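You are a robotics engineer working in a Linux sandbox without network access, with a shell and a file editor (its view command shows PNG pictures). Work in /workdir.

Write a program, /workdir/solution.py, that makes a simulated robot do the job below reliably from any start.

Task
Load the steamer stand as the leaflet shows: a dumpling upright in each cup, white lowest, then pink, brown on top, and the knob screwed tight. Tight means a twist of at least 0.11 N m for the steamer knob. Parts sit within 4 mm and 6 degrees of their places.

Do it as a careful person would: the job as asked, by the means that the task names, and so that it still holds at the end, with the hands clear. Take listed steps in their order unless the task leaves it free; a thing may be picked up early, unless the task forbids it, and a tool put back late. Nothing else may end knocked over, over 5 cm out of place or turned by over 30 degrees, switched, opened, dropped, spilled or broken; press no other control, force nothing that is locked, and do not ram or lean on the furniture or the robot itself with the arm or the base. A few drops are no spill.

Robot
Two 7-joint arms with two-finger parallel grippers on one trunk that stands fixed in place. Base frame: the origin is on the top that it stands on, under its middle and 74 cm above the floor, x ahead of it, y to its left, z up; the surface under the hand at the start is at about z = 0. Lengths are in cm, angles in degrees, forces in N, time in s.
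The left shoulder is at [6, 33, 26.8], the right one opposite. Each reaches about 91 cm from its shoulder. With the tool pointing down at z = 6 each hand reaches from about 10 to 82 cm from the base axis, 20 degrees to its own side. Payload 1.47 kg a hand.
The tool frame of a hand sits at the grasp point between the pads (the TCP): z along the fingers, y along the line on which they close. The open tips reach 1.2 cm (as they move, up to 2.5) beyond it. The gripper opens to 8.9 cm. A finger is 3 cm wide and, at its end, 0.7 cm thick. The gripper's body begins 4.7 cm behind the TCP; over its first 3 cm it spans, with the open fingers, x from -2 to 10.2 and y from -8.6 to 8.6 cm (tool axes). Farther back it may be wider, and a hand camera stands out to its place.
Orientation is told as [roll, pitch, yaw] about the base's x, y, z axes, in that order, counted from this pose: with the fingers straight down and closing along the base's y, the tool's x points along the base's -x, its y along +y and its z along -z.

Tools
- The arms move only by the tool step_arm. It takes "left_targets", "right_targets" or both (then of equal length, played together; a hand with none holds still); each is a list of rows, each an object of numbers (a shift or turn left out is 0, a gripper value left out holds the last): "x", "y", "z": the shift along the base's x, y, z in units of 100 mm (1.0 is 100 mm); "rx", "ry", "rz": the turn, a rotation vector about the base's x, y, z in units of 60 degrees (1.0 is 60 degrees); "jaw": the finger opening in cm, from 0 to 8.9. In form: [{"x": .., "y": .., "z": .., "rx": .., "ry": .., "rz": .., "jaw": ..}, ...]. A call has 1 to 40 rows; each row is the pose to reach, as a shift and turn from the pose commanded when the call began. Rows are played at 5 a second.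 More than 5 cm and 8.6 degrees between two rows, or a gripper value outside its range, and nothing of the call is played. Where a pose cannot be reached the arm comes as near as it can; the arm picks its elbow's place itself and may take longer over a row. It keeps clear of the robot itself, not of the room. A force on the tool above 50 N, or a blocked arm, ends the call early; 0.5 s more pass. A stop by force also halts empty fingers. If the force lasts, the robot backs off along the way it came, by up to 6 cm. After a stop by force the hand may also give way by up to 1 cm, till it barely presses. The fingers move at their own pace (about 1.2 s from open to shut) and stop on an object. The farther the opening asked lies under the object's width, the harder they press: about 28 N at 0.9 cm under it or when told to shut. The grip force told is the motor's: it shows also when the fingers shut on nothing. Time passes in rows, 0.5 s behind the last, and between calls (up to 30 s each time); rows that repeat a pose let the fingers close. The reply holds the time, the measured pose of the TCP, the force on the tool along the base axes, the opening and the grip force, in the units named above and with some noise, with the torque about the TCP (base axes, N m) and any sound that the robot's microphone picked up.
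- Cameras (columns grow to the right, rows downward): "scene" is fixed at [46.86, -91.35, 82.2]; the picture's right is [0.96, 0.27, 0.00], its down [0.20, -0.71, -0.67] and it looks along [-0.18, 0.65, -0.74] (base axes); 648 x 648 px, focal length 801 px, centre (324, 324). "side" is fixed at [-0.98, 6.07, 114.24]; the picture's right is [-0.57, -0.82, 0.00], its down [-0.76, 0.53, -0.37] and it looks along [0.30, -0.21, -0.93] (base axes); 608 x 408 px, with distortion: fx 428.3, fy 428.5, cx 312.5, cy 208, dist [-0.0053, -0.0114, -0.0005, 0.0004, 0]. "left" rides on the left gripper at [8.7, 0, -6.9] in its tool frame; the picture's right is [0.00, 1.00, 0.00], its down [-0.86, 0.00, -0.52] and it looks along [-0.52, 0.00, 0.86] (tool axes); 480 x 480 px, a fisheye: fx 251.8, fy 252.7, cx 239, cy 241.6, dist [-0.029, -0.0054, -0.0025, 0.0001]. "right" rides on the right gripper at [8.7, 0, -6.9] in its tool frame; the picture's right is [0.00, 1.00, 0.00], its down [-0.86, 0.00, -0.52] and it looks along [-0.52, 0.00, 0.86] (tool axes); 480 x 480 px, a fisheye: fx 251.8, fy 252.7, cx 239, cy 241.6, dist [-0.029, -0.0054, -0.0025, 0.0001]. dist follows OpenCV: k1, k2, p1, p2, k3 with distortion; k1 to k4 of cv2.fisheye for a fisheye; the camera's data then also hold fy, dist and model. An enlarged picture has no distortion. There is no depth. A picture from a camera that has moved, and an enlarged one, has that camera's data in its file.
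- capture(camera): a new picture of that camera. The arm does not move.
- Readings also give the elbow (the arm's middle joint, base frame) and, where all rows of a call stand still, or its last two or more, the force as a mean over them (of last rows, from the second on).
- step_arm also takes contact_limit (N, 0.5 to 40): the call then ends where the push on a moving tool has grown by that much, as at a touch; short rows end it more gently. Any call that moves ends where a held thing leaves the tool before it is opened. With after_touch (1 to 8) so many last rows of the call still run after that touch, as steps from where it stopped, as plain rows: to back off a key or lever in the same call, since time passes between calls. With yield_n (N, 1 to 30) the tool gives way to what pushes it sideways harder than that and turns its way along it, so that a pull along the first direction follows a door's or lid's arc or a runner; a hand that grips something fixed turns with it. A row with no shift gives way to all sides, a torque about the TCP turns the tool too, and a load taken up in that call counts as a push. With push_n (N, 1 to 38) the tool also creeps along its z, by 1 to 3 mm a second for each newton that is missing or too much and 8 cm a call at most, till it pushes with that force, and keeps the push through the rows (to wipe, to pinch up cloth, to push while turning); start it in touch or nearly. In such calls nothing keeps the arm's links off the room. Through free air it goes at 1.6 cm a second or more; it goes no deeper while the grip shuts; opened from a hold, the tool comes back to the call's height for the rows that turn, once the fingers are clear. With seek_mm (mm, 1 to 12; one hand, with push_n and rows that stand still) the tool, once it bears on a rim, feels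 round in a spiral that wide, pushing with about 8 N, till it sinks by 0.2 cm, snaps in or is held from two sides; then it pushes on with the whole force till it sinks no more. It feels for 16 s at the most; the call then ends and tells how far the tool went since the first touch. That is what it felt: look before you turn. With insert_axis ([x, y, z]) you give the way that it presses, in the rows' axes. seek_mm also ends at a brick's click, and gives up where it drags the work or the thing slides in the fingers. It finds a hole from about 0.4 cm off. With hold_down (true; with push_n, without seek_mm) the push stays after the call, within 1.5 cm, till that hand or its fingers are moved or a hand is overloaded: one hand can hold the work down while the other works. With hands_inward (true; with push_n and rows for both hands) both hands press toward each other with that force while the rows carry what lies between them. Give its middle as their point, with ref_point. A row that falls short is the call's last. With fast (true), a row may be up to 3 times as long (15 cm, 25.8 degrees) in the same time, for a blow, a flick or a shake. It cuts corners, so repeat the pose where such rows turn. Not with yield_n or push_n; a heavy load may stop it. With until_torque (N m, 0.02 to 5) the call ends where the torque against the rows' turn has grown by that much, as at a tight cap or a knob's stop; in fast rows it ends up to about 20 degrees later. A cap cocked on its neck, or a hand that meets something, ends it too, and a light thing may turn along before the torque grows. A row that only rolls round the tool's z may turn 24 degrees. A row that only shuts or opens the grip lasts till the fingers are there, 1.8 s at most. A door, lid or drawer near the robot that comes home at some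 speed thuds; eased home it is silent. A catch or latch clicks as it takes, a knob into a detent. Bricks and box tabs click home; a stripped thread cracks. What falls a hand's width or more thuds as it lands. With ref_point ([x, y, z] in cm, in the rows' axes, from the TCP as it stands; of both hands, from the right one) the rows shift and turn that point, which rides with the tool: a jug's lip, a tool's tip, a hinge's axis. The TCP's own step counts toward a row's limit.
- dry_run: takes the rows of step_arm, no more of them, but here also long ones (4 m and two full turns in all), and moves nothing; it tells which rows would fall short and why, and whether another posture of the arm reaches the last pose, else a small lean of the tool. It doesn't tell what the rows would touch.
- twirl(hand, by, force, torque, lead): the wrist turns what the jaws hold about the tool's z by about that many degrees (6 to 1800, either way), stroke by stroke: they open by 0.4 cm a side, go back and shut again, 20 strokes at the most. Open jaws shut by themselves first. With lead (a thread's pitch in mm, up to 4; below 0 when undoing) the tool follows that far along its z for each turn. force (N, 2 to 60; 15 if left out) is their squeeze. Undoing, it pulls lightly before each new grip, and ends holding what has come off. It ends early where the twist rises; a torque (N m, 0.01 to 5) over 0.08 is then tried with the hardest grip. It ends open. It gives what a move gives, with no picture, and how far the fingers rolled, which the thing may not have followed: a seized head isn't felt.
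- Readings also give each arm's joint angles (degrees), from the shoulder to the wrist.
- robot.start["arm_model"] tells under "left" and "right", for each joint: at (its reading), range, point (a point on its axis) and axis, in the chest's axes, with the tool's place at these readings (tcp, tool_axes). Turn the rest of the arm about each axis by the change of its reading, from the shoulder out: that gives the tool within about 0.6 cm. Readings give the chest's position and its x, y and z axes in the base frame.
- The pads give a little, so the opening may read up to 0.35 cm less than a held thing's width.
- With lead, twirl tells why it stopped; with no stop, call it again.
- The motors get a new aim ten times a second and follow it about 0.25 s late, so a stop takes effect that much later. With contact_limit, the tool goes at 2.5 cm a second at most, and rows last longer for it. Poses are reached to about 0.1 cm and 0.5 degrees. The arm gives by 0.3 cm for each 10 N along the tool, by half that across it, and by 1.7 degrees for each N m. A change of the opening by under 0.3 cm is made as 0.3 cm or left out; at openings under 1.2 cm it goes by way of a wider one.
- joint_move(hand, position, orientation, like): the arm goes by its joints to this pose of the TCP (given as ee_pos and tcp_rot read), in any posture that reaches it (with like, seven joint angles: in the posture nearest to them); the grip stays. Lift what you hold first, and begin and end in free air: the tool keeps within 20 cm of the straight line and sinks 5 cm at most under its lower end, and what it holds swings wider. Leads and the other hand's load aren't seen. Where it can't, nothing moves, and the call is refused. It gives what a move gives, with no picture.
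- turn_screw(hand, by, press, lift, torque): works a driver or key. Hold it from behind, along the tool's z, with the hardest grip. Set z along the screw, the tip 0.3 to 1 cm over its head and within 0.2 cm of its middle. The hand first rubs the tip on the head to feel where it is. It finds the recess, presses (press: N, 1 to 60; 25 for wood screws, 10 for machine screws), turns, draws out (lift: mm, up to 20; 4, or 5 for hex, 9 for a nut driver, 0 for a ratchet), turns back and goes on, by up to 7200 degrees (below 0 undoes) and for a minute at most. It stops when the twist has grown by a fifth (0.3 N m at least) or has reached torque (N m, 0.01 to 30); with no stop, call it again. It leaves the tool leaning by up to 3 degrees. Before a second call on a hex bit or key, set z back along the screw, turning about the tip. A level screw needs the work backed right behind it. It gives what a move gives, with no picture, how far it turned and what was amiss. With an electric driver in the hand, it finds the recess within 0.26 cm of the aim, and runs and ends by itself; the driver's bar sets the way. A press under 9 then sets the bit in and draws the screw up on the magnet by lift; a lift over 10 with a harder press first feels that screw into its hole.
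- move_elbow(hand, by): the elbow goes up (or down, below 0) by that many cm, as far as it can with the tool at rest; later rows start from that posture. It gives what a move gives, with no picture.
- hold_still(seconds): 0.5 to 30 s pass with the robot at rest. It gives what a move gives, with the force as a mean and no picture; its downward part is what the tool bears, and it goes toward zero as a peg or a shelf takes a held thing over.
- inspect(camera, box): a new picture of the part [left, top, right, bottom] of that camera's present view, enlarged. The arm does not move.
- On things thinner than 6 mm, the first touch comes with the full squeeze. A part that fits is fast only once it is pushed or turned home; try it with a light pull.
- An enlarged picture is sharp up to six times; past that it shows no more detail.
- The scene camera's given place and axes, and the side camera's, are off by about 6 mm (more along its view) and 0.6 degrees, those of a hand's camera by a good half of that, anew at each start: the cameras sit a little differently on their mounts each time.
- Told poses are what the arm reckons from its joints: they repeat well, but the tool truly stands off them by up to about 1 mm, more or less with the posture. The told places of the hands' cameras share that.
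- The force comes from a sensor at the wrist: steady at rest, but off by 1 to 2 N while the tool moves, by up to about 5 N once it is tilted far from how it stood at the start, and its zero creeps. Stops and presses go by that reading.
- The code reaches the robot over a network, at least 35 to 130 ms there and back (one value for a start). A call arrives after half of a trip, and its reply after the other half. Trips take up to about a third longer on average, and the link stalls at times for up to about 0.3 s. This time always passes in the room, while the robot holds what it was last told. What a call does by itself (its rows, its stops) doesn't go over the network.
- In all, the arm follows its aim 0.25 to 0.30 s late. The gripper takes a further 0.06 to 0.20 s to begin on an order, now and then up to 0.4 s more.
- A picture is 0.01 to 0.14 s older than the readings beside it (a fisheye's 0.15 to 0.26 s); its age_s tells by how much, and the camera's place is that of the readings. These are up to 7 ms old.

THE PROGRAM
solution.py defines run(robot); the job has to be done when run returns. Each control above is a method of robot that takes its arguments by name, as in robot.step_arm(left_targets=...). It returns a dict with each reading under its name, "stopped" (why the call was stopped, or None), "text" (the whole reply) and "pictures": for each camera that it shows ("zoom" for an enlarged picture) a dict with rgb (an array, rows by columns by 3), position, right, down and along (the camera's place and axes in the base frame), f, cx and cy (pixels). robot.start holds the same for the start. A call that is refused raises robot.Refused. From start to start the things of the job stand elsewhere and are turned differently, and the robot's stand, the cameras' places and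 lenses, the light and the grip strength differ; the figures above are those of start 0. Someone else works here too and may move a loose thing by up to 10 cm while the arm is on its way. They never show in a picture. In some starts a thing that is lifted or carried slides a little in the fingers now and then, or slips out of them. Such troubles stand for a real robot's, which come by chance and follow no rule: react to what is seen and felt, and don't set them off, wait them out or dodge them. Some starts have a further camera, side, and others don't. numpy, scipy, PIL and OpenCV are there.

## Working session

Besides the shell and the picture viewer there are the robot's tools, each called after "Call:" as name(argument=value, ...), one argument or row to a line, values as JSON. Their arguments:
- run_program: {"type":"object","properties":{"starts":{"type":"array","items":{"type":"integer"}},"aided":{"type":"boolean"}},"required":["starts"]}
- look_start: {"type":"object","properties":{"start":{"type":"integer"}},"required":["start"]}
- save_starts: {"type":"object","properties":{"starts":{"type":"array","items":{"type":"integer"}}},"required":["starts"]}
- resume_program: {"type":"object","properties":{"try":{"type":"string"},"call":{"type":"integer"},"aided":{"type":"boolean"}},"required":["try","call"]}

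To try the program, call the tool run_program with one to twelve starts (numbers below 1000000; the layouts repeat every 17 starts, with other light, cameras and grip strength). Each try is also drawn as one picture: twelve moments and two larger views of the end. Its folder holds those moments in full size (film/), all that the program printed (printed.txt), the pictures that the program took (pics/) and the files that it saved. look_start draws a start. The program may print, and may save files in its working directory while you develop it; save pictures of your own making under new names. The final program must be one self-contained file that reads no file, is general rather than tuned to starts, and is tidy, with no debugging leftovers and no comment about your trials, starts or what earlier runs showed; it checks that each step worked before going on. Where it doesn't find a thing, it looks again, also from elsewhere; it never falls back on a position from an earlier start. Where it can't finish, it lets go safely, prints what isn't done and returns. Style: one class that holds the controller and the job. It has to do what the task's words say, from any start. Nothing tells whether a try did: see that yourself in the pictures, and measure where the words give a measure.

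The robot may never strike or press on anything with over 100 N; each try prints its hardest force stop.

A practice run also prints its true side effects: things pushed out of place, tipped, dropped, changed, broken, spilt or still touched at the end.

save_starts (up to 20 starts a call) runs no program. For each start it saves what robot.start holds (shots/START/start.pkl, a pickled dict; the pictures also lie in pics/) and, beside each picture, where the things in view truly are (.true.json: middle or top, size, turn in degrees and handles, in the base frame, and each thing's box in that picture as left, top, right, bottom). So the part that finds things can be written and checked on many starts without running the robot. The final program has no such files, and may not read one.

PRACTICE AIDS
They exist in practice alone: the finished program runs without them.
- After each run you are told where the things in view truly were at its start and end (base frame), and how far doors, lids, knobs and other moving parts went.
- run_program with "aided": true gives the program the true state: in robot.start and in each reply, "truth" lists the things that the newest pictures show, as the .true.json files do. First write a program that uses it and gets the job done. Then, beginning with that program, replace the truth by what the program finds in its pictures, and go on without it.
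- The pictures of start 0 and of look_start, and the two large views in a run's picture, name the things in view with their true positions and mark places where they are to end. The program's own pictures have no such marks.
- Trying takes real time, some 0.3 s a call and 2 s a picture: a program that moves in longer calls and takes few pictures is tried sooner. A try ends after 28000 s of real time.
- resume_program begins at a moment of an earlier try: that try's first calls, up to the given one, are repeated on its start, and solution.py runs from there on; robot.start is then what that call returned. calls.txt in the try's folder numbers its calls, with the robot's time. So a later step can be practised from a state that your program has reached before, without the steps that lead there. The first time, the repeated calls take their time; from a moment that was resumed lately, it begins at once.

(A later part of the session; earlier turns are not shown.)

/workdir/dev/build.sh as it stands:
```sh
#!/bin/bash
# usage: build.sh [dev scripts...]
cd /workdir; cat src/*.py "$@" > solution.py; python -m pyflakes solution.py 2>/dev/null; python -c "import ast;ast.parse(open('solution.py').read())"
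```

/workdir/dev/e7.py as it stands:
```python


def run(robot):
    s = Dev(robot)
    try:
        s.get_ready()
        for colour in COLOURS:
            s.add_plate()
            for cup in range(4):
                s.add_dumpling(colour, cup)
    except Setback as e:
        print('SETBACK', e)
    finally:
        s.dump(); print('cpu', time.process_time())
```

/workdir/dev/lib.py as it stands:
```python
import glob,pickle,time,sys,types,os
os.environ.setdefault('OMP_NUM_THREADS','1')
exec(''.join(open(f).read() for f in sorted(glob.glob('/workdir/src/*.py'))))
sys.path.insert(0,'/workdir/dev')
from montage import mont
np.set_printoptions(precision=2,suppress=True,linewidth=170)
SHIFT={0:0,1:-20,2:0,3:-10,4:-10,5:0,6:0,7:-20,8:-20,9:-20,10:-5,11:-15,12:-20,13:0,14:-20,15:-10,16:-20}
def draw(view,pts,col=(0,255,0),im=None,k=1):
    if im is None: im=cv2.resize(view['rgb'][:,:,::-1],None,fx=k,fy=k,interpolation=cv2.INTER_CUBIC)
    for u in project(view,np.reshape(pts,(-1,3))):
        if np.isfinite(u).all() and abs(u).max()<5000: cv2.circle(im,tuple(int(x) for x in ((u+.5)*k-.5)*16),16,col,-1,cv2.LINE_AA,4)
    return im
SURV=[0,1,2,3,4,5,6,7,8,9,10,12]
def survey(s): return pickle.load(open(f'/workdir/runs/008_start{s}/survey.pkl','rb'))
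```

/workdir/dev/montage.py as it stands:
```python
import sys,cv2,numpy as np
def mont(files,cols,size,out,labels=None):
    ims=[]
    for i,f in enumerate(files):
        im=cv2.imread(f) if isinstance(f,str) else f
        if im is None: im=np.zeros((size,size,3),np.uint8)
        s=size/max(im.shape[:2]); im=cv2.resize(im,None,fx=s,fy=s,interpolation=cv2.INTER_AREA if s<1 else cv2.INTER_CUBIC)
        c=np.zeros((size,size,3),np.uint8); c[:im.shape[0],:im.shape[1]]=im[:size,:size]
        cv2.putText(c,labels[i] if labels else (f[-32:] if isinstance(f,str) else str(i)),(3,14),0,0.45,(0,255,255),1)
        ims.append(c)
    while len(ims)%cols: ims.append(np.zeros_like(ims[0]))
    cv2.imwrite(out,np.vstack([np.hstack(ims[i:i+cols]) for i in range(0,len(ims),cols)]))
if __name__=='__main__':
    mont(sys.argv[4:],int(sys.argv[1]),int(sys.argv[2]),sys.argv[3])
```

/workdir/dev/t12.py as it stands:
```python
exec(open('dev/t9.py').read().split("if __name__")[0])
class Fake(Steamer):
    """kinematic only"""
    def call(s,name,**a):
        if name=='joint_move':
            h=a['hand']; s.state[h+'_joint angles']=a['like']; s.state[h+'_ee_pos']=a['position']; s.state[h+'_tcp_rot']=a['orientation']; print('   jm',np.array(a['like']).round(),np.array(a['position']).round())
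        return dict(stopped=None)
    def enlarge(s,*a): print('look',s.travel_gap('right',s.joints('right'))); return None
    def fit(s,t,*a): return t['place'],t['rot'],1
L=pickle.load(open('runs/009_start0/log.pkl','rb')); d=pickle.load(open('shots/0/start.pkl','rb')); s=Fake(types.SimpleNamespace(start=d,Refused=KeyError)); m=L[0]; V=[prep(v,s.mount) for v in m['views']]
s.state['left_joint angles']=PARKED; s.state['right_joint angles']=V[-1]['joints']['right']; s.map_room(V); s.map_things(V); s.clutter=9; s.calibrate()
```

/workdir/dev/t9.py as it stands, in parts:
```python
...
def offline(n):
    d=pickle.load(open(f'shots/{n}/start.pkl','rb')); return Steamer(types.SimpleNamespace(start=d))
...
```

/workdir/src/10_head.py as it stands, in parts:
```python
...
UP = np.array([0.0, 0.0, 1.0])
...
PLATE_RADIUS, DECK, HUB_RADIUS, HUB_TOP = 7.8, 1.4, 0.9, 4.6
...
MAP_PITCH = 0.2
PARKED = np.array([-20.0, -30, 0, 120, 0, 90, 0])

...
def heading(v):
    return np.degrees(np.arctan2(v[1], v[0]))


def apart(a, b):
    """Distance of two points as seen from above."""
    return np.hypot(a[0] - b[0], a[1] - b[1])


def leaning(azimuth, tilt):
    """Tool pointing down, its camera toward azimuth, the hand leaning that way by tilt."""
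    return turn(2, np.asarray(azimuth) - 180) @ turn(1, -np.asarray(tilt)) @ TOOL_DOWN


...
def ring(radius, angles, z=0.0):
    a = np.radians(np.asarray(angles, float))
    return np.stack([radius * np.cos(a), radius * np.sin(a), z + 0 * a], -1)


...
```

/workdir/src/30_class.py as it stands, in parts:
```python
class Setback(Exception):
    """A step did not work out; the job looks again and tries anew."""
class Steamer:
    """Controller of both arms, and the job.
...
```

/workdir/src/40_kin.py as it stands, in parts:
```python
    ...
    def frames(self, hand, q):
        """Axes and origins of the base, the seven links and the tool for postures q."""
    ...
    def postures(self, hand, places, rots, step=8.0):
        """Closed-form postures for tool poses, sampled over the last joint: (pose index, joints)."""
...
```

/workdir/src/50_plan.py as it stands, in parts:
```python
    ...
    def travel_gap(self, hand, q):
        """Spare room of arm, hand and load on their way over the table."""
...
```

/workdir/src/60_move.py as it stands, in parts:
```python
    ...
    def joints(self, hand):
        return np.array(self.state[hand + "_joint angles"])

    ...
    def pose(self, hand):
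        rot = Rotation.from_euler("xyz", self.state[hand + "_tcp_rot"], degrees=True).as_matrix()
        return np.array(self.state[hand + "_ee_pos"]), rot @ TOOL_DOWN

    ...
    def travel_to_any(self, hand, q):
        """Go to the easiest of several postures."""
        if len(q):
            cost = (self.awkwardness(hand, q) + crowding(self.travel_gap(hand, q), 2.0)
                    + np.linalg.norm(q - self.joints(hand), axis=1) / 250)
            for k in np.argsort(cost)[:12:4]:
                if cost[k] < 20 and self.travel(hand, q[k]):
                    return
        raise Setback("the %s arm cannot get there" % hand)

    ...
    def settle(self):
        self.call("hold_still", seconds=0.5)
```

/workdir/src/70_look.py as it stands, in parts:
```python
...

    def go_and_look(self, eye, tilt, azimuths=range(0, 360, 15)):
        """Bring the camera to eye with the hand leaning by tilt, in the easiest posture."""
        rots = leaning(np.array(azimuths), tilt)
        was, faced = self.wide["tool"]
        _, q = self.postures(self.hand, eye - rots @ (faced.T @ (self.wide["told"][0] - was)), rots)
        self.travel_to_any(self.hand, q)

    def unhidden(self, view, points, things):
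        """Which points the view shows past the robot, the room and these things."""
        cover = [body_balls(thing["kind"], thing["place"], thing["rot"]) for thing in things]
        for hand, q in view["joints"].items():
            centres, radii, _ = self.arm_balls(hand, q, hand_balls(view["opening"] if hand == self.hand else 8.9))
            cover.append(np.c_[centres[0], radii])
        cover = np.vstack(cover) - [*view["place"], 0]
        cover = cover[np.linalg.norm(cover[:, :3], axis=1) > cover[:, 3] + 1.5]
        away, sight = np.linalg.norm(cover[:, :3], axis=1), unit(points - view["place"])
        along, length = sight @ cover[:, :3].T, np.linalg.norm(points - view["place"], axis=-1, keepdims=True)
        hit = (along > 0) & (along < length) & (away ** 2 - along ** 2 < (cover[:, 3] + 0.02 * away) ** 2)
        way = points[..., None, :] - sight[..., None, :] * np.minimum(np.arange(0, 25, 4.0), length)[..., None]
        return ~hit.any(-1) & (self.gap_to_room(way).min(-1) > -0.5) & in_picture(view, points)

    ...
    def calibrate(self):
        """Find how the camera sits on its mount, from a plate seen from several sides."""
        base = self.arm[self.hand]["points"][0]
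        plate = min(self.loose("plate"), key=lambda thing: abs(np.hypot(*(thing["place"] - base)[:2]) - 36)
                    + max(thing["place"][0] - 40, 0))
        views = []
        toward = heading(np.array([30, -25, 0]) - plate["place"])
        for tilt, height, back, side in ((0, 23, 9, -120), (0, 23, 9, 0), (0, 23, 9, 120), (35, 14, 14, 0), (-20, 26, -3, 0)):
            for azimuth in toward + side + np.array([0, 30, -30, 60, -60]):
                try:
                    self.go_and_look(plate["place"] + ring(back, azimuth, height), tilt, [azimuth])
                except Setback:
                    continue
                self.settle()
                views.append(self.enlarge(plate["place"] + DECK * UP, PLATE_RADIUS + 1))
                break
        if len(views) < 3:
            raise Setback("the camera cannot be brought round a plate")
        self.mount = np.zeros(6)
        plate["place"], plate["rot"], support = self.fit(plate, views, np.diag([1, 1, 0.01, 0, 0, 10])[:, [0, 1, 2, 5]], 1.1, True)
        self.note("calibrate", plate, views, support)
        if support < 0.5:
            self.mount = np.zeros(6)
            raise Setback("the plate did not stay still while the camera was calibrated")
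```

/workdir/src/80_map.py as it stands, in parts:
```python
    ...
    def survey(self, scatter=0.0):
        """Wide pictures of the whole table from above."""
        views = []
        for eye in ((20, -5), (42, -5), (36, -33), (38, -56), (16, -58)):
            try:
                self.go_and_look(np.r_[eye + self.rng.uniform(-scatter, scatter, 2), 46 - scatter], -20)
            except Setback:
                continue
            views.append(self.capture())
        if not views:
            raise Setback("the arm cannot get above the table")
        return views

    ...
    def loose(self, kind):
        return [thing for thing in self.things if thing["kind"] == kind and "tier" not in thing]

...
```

View /workdir/runs/009_start0/film.png

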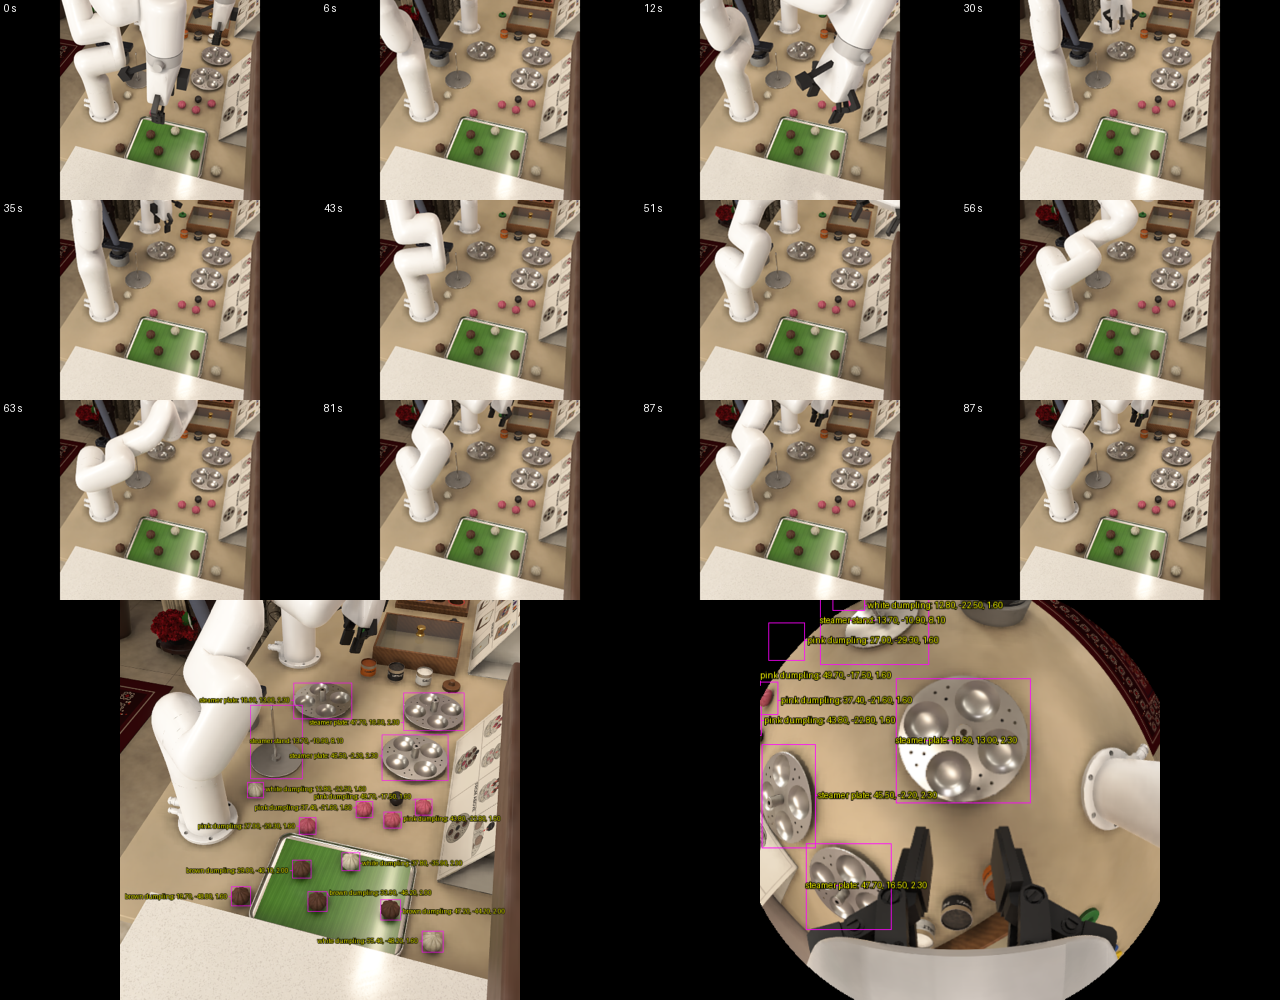

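```bash
cd /workdir && python dev/montage.py 4 500 dev/m1.png shots/{1,7,8,9}/pics/000_side.png shots/{1,7,12,16}/pics/000_scene.png shots/{1,7,8,9}/pics/000_left.png; python - <<'E'
exec(open('dev/t9.py').read().split("if __name__")[0])
for n in (0,1,7,8,9,12,16):
    s=offline(n); print(n,s.joints('left'),s.pose('left')[0],s.joints('right'),s.pose('right')[0])
for q in ([-20,-30,0,120,0,90,0],[20,-30,0,120,0,90,0],[30,-45,0,115,0,100,0]): print(s.frames('left',np.array(q,float))[1][0,[4,6,8]].ravel())
E
```

```text
0 [  30.4   11.9   12.    98.5   -2.6   69.8 -136.9] [46.21 -2.3  25.18] [-56.9 -24.5  20.  119.2   8.2  84.  140.6] [ 36.85 -51.69  34.92]
1 [  27.5    9.6   13.7   96.2   -2.2   74.5 -138.5] [46.2  -0.89 28.46] [-87.  -15.2  -1.5 114.6  -0.4  80.6  91.5] [  6.83 -73.02  33.86]
7 [  44.4   18.9    2.4   82.5   -0.9   78.5 -133.2] [45.54 -8.32 28.93] [-86.1 -15.3  -2.4 117.7  -0.6  77.6  91.7] [  6.82 -73.05  31.98]
8 [  40.1    2.9    8.3  100.4   -0.5   76.7 -131.5] [38.99 -3.8  30.79] [-88.1 -14.   -0.7 127.9  -0.2  66.1  91.4] [  6.82 -73.07  25.06]
9 [  31.3   11.9   11.6   94.2   -2.5   74.2 -136.7] [46.2  -2.61 27.85] [-86.9 -13.7  -1.7 128.9  -0.5  64.8  91.6] [  6.84 -73.03  24.22]
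12 [  37.2   17.5    8.3   96.2   -2.7   66.4 -133.7] [45.88 -6.11 21.91] [-88.2 -14.8  -0.6 124.7  -0.2  70.   91.3] [  6.82 -73.06  27.39]
16 [  44.2    1.8    3.3   97.4   -0.1   80.9 -132.5] [39.04 -2.92 33.44] [-87.7 -14.   -1.1 127.9  -0.3  66.1  91.4] [  6.82 -73.03  25.05]
[-3.5  29.55 54.82 28.68 41.26 62.56 35.82 43.85 37.89]
[-3.5  36.45 54.82 28.68 24.75 62.56 35.82 22.14 37.89]
[-8.74 41.5  51.25 16.84 26.74 70.24 27.03 20.85 47.26]
```

View /workdir/dev/m1.png

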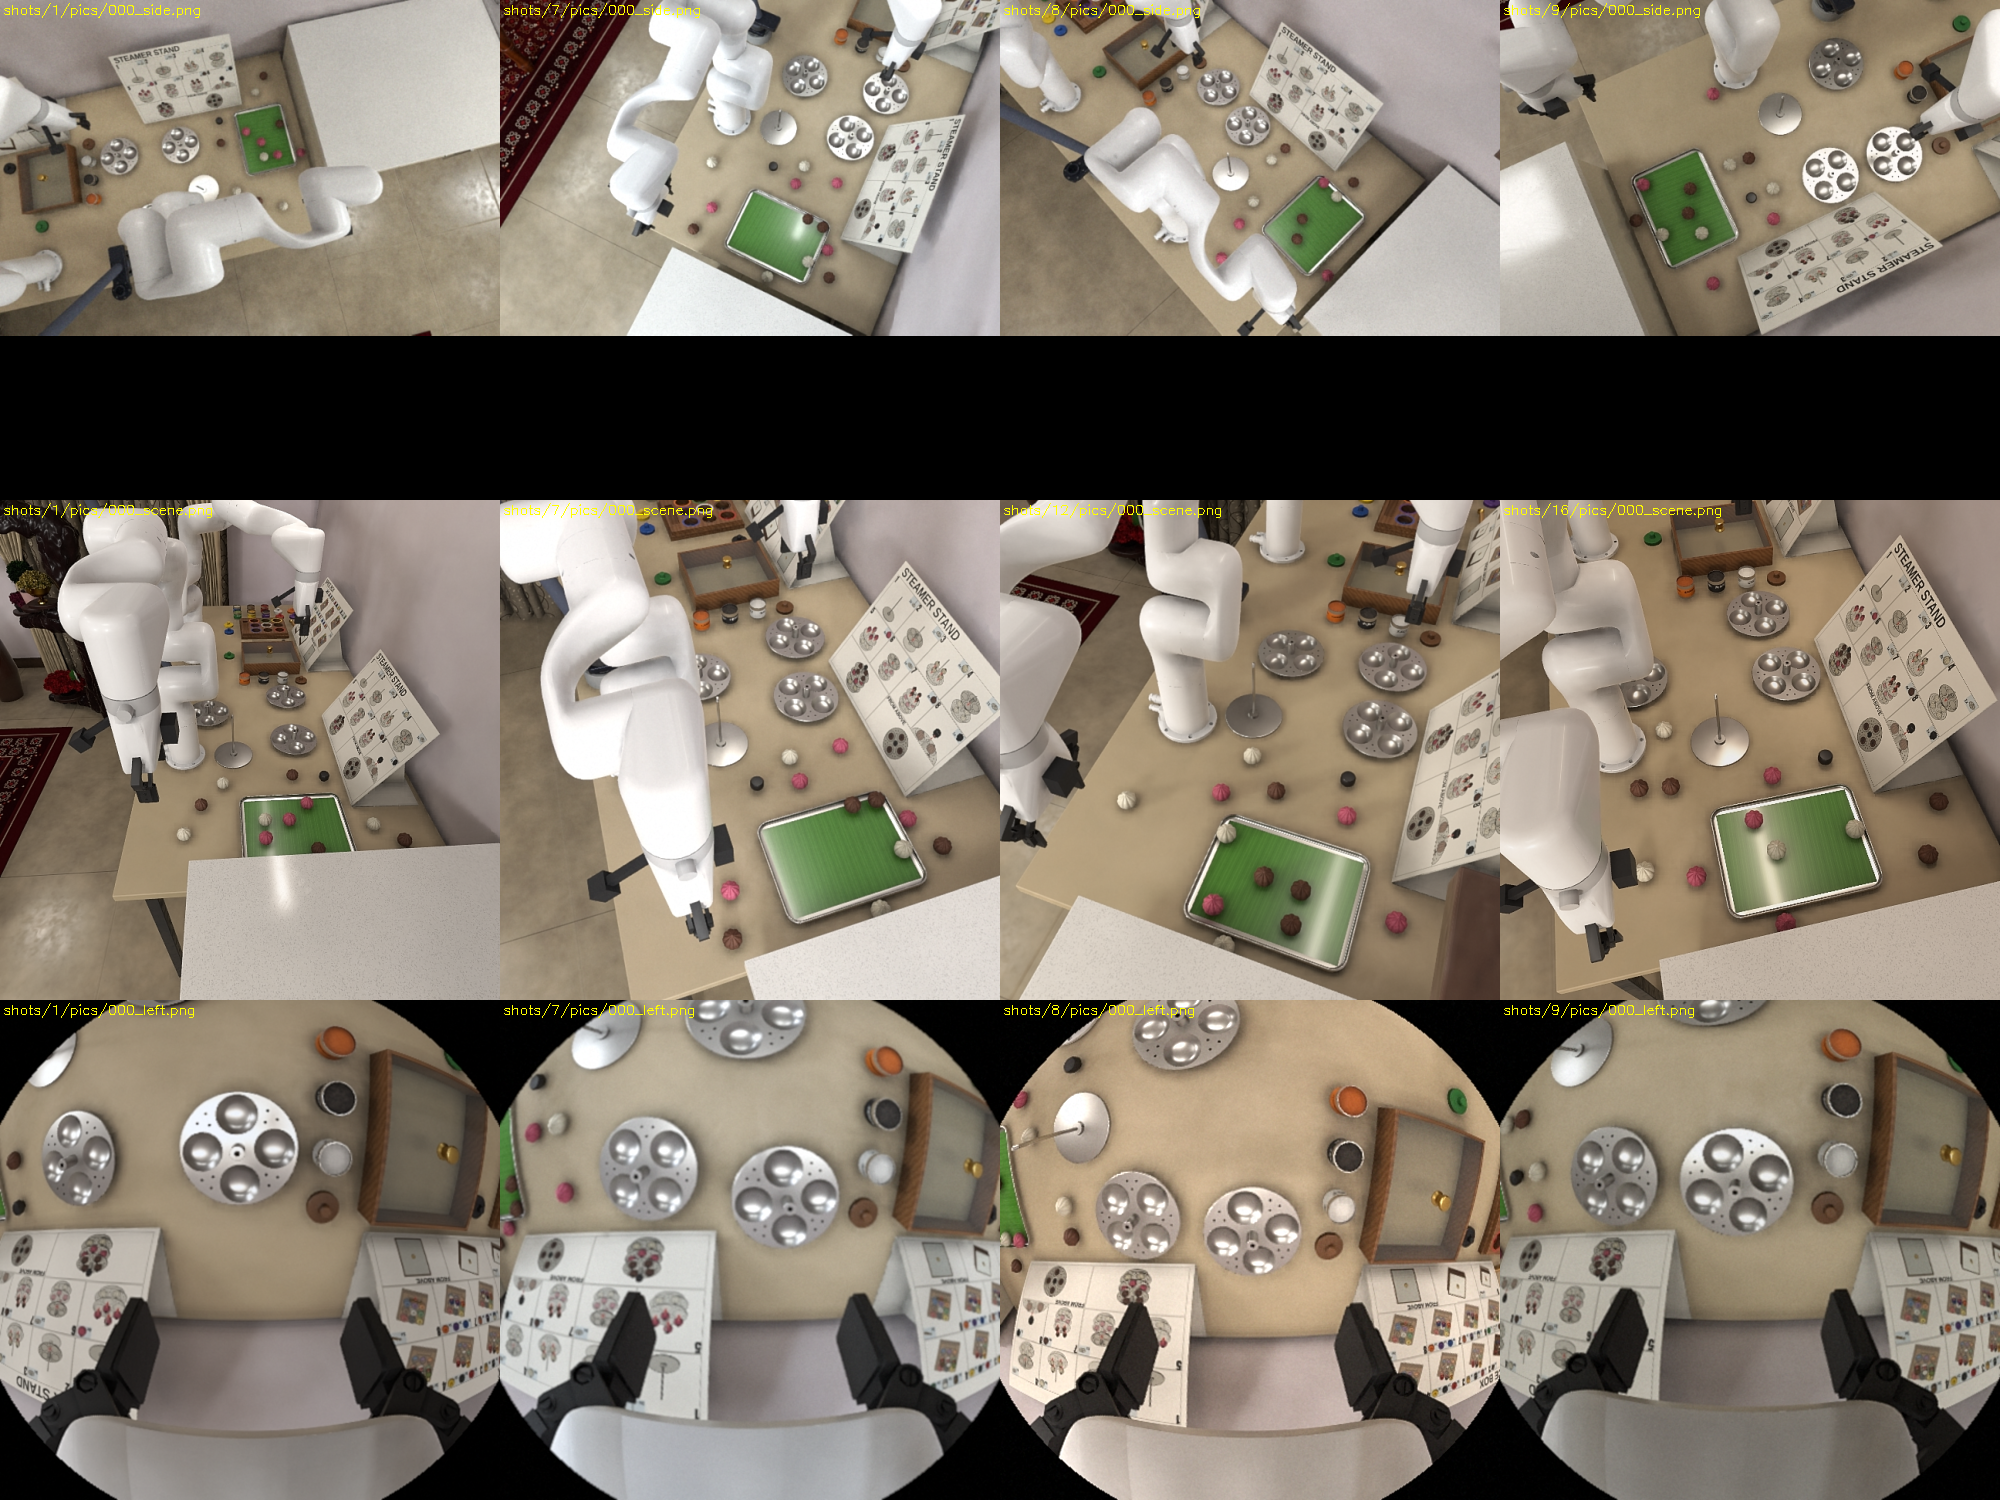

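```bash
cd /workdir/src && python - <<'E'
p='70_look.py'; s=open(p).read()
a=s.index('    def go_and_look'); b=s.index('    def unhidden')
s=s[:a]+'''    def go_and_look(self, spot, height, tilt, back=0.0, azimuths=range(0, 360, 15)):
        """Bring the camera to a height over spot, back cm aside, with the hand leaning by tilt."""
        rots = leaning(np.array(azimuths), tilt)
        was, faced = self.wide["tool"]
        eyes = np.r_[spot[:2], 0] + ring(back, azimuths, height)
        _, q = self.postures(self.hand, eyes - rots @ (faced.T @ (self.wide["told"][0] - was)), rots)
        self.travel_to_any(self.hand, q)

'''+s[b:]
a=s.index('        base = self.arm[self.hand]["points"][0]'); b=s.index('        self.mount = np.zeros(6)\n        plate["place"]')
s=s[:a]+'''        plate = min(self.loose("plate"), key=lambda thing: apart(thing["place"], (34, -12)), default=None)
        if plate is None:
            raise Setback("no plate is in sight")
        views, toward = [], heading(self.arm[self.hand]["points"][0] - plate["place"])
        for height, tilt, back, side, spread in ((26, -20, -3, 0, 180), (23, 0, 9, -110, 30), (23, 0, 9, 0, 30),
                                                 (23, 0, 9, 110, 30), (16, 35, 16, 0, 180)):
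            try:
                self.go_and_look(plate["place"], height, tilt, back, toward + side + np.arange(-spread, spread + 1, 15))
            except Setback:
                continue
            self.settle()
            views.append(self.enlarge(plate["place"] + DECK * UP, PLATE_RADIUS + 1))
        if len(views) < 3:
            raise Setback("the camera cannot be brought round a plate")
'''+s[b:]
open(p,'w').write(s)
p='80_map.py'; s=open(p).read()
s=s.replace("self.go_and_look(np.r_[eye + self.rng.uniform(-scatter, scatter, 2), 46 - scatter], -20)","self.go_and_look(eye + self.rng.uniform(-scatter, scatter, 2), 46 - scatter, -20)")
open(p,'w').write(s)
p='60_move.py'; s=open(p).read()
s=s.replace("if cost[k] < 20 and","if cost[k] < 6 and")
open(p,'w').write(s)
p='10_head.py'; s=open(p).read()
s=s.replace("PARKED = np.array([-20.0,","PARKED = np.array([-35.0,")
open(p,'w').write(s)
E
cd ..; cat >> dev/dbg.py <<'E'

    def call(s, name, **a):
        try: r = Steamer.call(s, name, **a)
        except s.robot.Refused as e:
            print('       REFUSED', name, str(e)[:200], s.joints('right'), np.array(a.get('like', []))); raise
        if name == 'joint_move' and abs(s.joints(a['hand']) - a['like']).max() > 5: print('       POSTURE', s.joints(a['hand']), np.array(a['like']))
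        return r

    def route(s, hand, a, b, barred):
        t = time.process_time(); c = Steamer.route(s, hand, a, b, barred)
        if c is None or len(c) > 4 or time.process_time() - t > 3: print('       ROUTE', c and len(c), a, b, s.travel_gap(hand, np.array([a, b])), '%.1fs' % (time.process_time() - t))
        return c
E
python dev/t12.py; dev/build.sh dev/dbg.py dev/e7.py
```

```text
   jm [  9.  -1.  -4. 108. -16.  87. 132.] [ 48. -36.  29.]
   jm [ 57.  22.  -3.  98. -17.  71. 128.] [42.  6. 17.]
look [2.8]
   jm [ 40.  10.  -2. 115.   0.  54. -40.] [46. -2. 16.]
look [2.24]
   jm [  53.   10.  -16.  117.    3.   54. -152.] [45. -2. 16.]
look [2.24]
   jm [ 35.  10.   2. 116.  -1.  54.  40.] [46. -2. 16.]
look [2.24]
   jm [  6.  20.  14. 109.  31.  68.  56.] [48. -6. 15.]
look [1.61]
```

Call:
run_program(
  starts=[0],
  aided=true,
)

```text
start 0: the program ran to its end; ended at 94 s after 58 calls; force stops 0; side effects: ds white0 is still touched; picture: runs/010_start0/film.png
truly, at the start (base frame, cm): steamer stand middle [13.7, -10.9, 8.1], turned 18.0 degrees; steamer plate middle [18.6, 13.0, 2.3], turned -64.0 degrees; white dumpling middle [12.8, -22.5, 1.6], turned 114.0 degrees; white dumpling middle [55.4, -48.2, 1.6], turned 118.0 degrees; white dumpling middle [30.7, -56.9, 1.6], turned -24.0 degrees; white dumpling middle [37.8, -35.9, 2.0], turned -145.0 degrees; steamer plate middle [47.7, 16.5, 2.3], turned -70.0 degrees; pink dumpling middle [49.7, -17.5, 1.6], turned 71.0 degrees; pink dumpling middle [27.0, -29.3, 1.6], turned -90.0 degrees; pink dumpling middle [43.8, -22.8, 1.6], turned 77.0 degrees; pink dumpling middle [37.4, -21.6, 1.6], turned -112.0 degrees; steamer plate middle [45.5, -2.2, 2.3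], turned -50.0 degrees; brown dumpling middle [29.0, -40.1, 2.0], turned -43.0 degrees; brown dumpling middle [47.2, -44.2, 2.0], turned -29.0 degrees; brown dumpling middle [33.9, -46.2, 2.0], turned -96.0 degrees; brown dumpling middle [19.7, -48.8, 1.6], turned -107.0 degrees
truly, at the end (base frame, cm): steamer stand middle [13.6, -10.9, 8.1], turned 18.0 degrees; steamer plate middle [13.6, -11.0, 3.5], turned -10.0 degrees; white dumpling middle [12.9, -22.6, 8.5], turned 114.0 degrees; white dumpling middle [55.4, -48.2, 1.6], turned 118.0 degrees; white dumpling middle [30.7, -56.9, 1.6], turned -24.0 degrees; white dumpling middle [37.8, -35.9, 2.0], turned -145.0 degrees; steamer plate middle [47.7, 16.5, 2.3], turned -70.0 degrees; pink dumpling middle [49.7, -17.5, 1.6], turned 71.0 degrees; pink dumpling middle [27.0, -29.3, 1.6], turned -90.0 degrees; pink dumpling middle [43.8, -22.8, 1.6], turned 77.0 degrees; pink dumpling middle [37.4, -21.6, 1.6], turned -112.0 degrees; steamer plate middle [45.5, -2.2, 2.3], turned -50.0 degrees; brown dumpling middle [29.0, -40.1, 2.0], turned -43.0 degrees; brown dumpling middle [47.2, -44.2, 2.0], turned -29.0 degrees; brown dumpling middle [33.9, -46.2, 2.0], turned -96.0 degrees; brown dumpling middle [19.7, -48.8, 1.6], turned -107.0 degrees
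(47,16) pl(18,13) pi(37,-22) kn(44,-17) pi(44,-23) br(34,-46) pi(50,-18) br(29,-40) pi(27,-29) br(47,-44) br(20,-49) wh(55,-48) wh(38,-36) wh(12,-23) wh(31,-57)
       POSTURE [  48.6    9.4  -10.7  117.1    2.2   53.6 -151.2] [  53.39    9.53  -15.71  117.12    3.19   53.74 -152.  ]
  42.1 calibrate [-0.07 -0.07  0.2   0.03  0.28 -0.08] 5 sup 0.95 est-true [ 0.   -0.01  0.03] tilt 0/0 dyaw 0
  42.1 map       st(14,-11) pl(46,-2) pl(48,16) pl(19,13) br(34,-46) kn(44,-17) br(29,-40) pi(38,-22) br(47,-44) pi(50,-18) pi(44,-23) pi(27,-29) wh(38,-36) wh(56,-48) br(20,-49) wh(13,-23) wh(31,-57)
  50.1 measure   #2 plate [18.58 13.05  0.04] sup 0.92 est-true [-0.02  0.05  0.04] tilt 0/0 dyaw -0
  55.2 gripped   plate w 1.8 g 28.2 F [0.2, -0.1, 0.1] T [0.04, 0.06, -0.08] 
  57.4 held      #3 plate [18.58 13.05  7.04] sup 0.79 est-true [-0.01  0.06  0.04] tilt 0/0 dyaw -0
  62.0 held      #4 plate [ 13.7  -11.05  17.22] sup 0.79 est-true [-0.01  0.05  0.02] tilt 0/0 dyaw 0
  62.0 measure   #5 stand [ 13.62 -10.98   0.  ] sup 0.91 est-true [-0.08 -0.08  0.  ] tilt 0/0
  63.5 over      plate w 1.8 g 27.8 F [-0.1, -0.2, -1.1] T [0.07, 0.05, 0.01] 
  63.5 down      plate [ 13.48 -10.95  16.85] w 1.8 g 27.8 F [-0.1, -0.2, -1.1] T [0.07, 0.05, 0.01] 
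  71.0 down      plate [ 13.52 -10.95   1.22] w 1.8 g 27.6 F [-0.2, -0.4, 0.6] T [0.03, 0.05, 0.01] stopped in row 32 (right hand): the force on the tool changed by as much as was asked; the commanded pose now lies on the row's line, as far along as the tool got
  74.8 measure   #6 plate [ 13.55 -11.01   1.2 ] sup 0.88 est-true [-0.05 -0.01  0.  ] tilt 0/0 dyaw 0
  86.7 measure   #7 white [ 12.87 -22.54   0.  ] sup 0.76 est-true [ 0.07 -0.04  0.  ] tilt 0/0
  91.6 gripped   white w 3.16 g 3.0 F [0.1, 0.2, 0.7] T [0.01, 0.07, -0.01] 
  93.8 held      #8 white [ 12.79 -22.76   6.78] sup 0.81 est-true [-0.1  -0.14 -0.12] tilt 1/0
       ROUTE None [ 140.3   52.5 -105.4  156.5 -140.4  -68.7  115. ] [ 64.39 -22.93  -0.73 140.57  10.36  78.73  30.25] [-0.35  1.16] 2.3s
       ROUTE None [ 140.3   52.5 -105.4  156.5 -140.4  -68.7  115. ] [ 89.54 -20.73 -17.85 137.34  -1.85  81.21  14.37] [-0.35  1.16] 3.2s
       ROUTE None [ 140.3   52.5 -105.4  156.5 -140.4  -68.7  115. ] [ 81.18 -26.15 -17.35 142.61   6.34  76.05  44.13] [-0.35  1.16] 2.7s
       ROUTE None [ 140.3   52.5 -105.4  156.5 -140.4  -68.7  115. ] [ 86.58 -29.8  -23.43 144.84   4.75  73.66  55.26] [-0.35  1.11] 1.9s
SETBACK the arm finds no way there
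cpu 19.666829316
```

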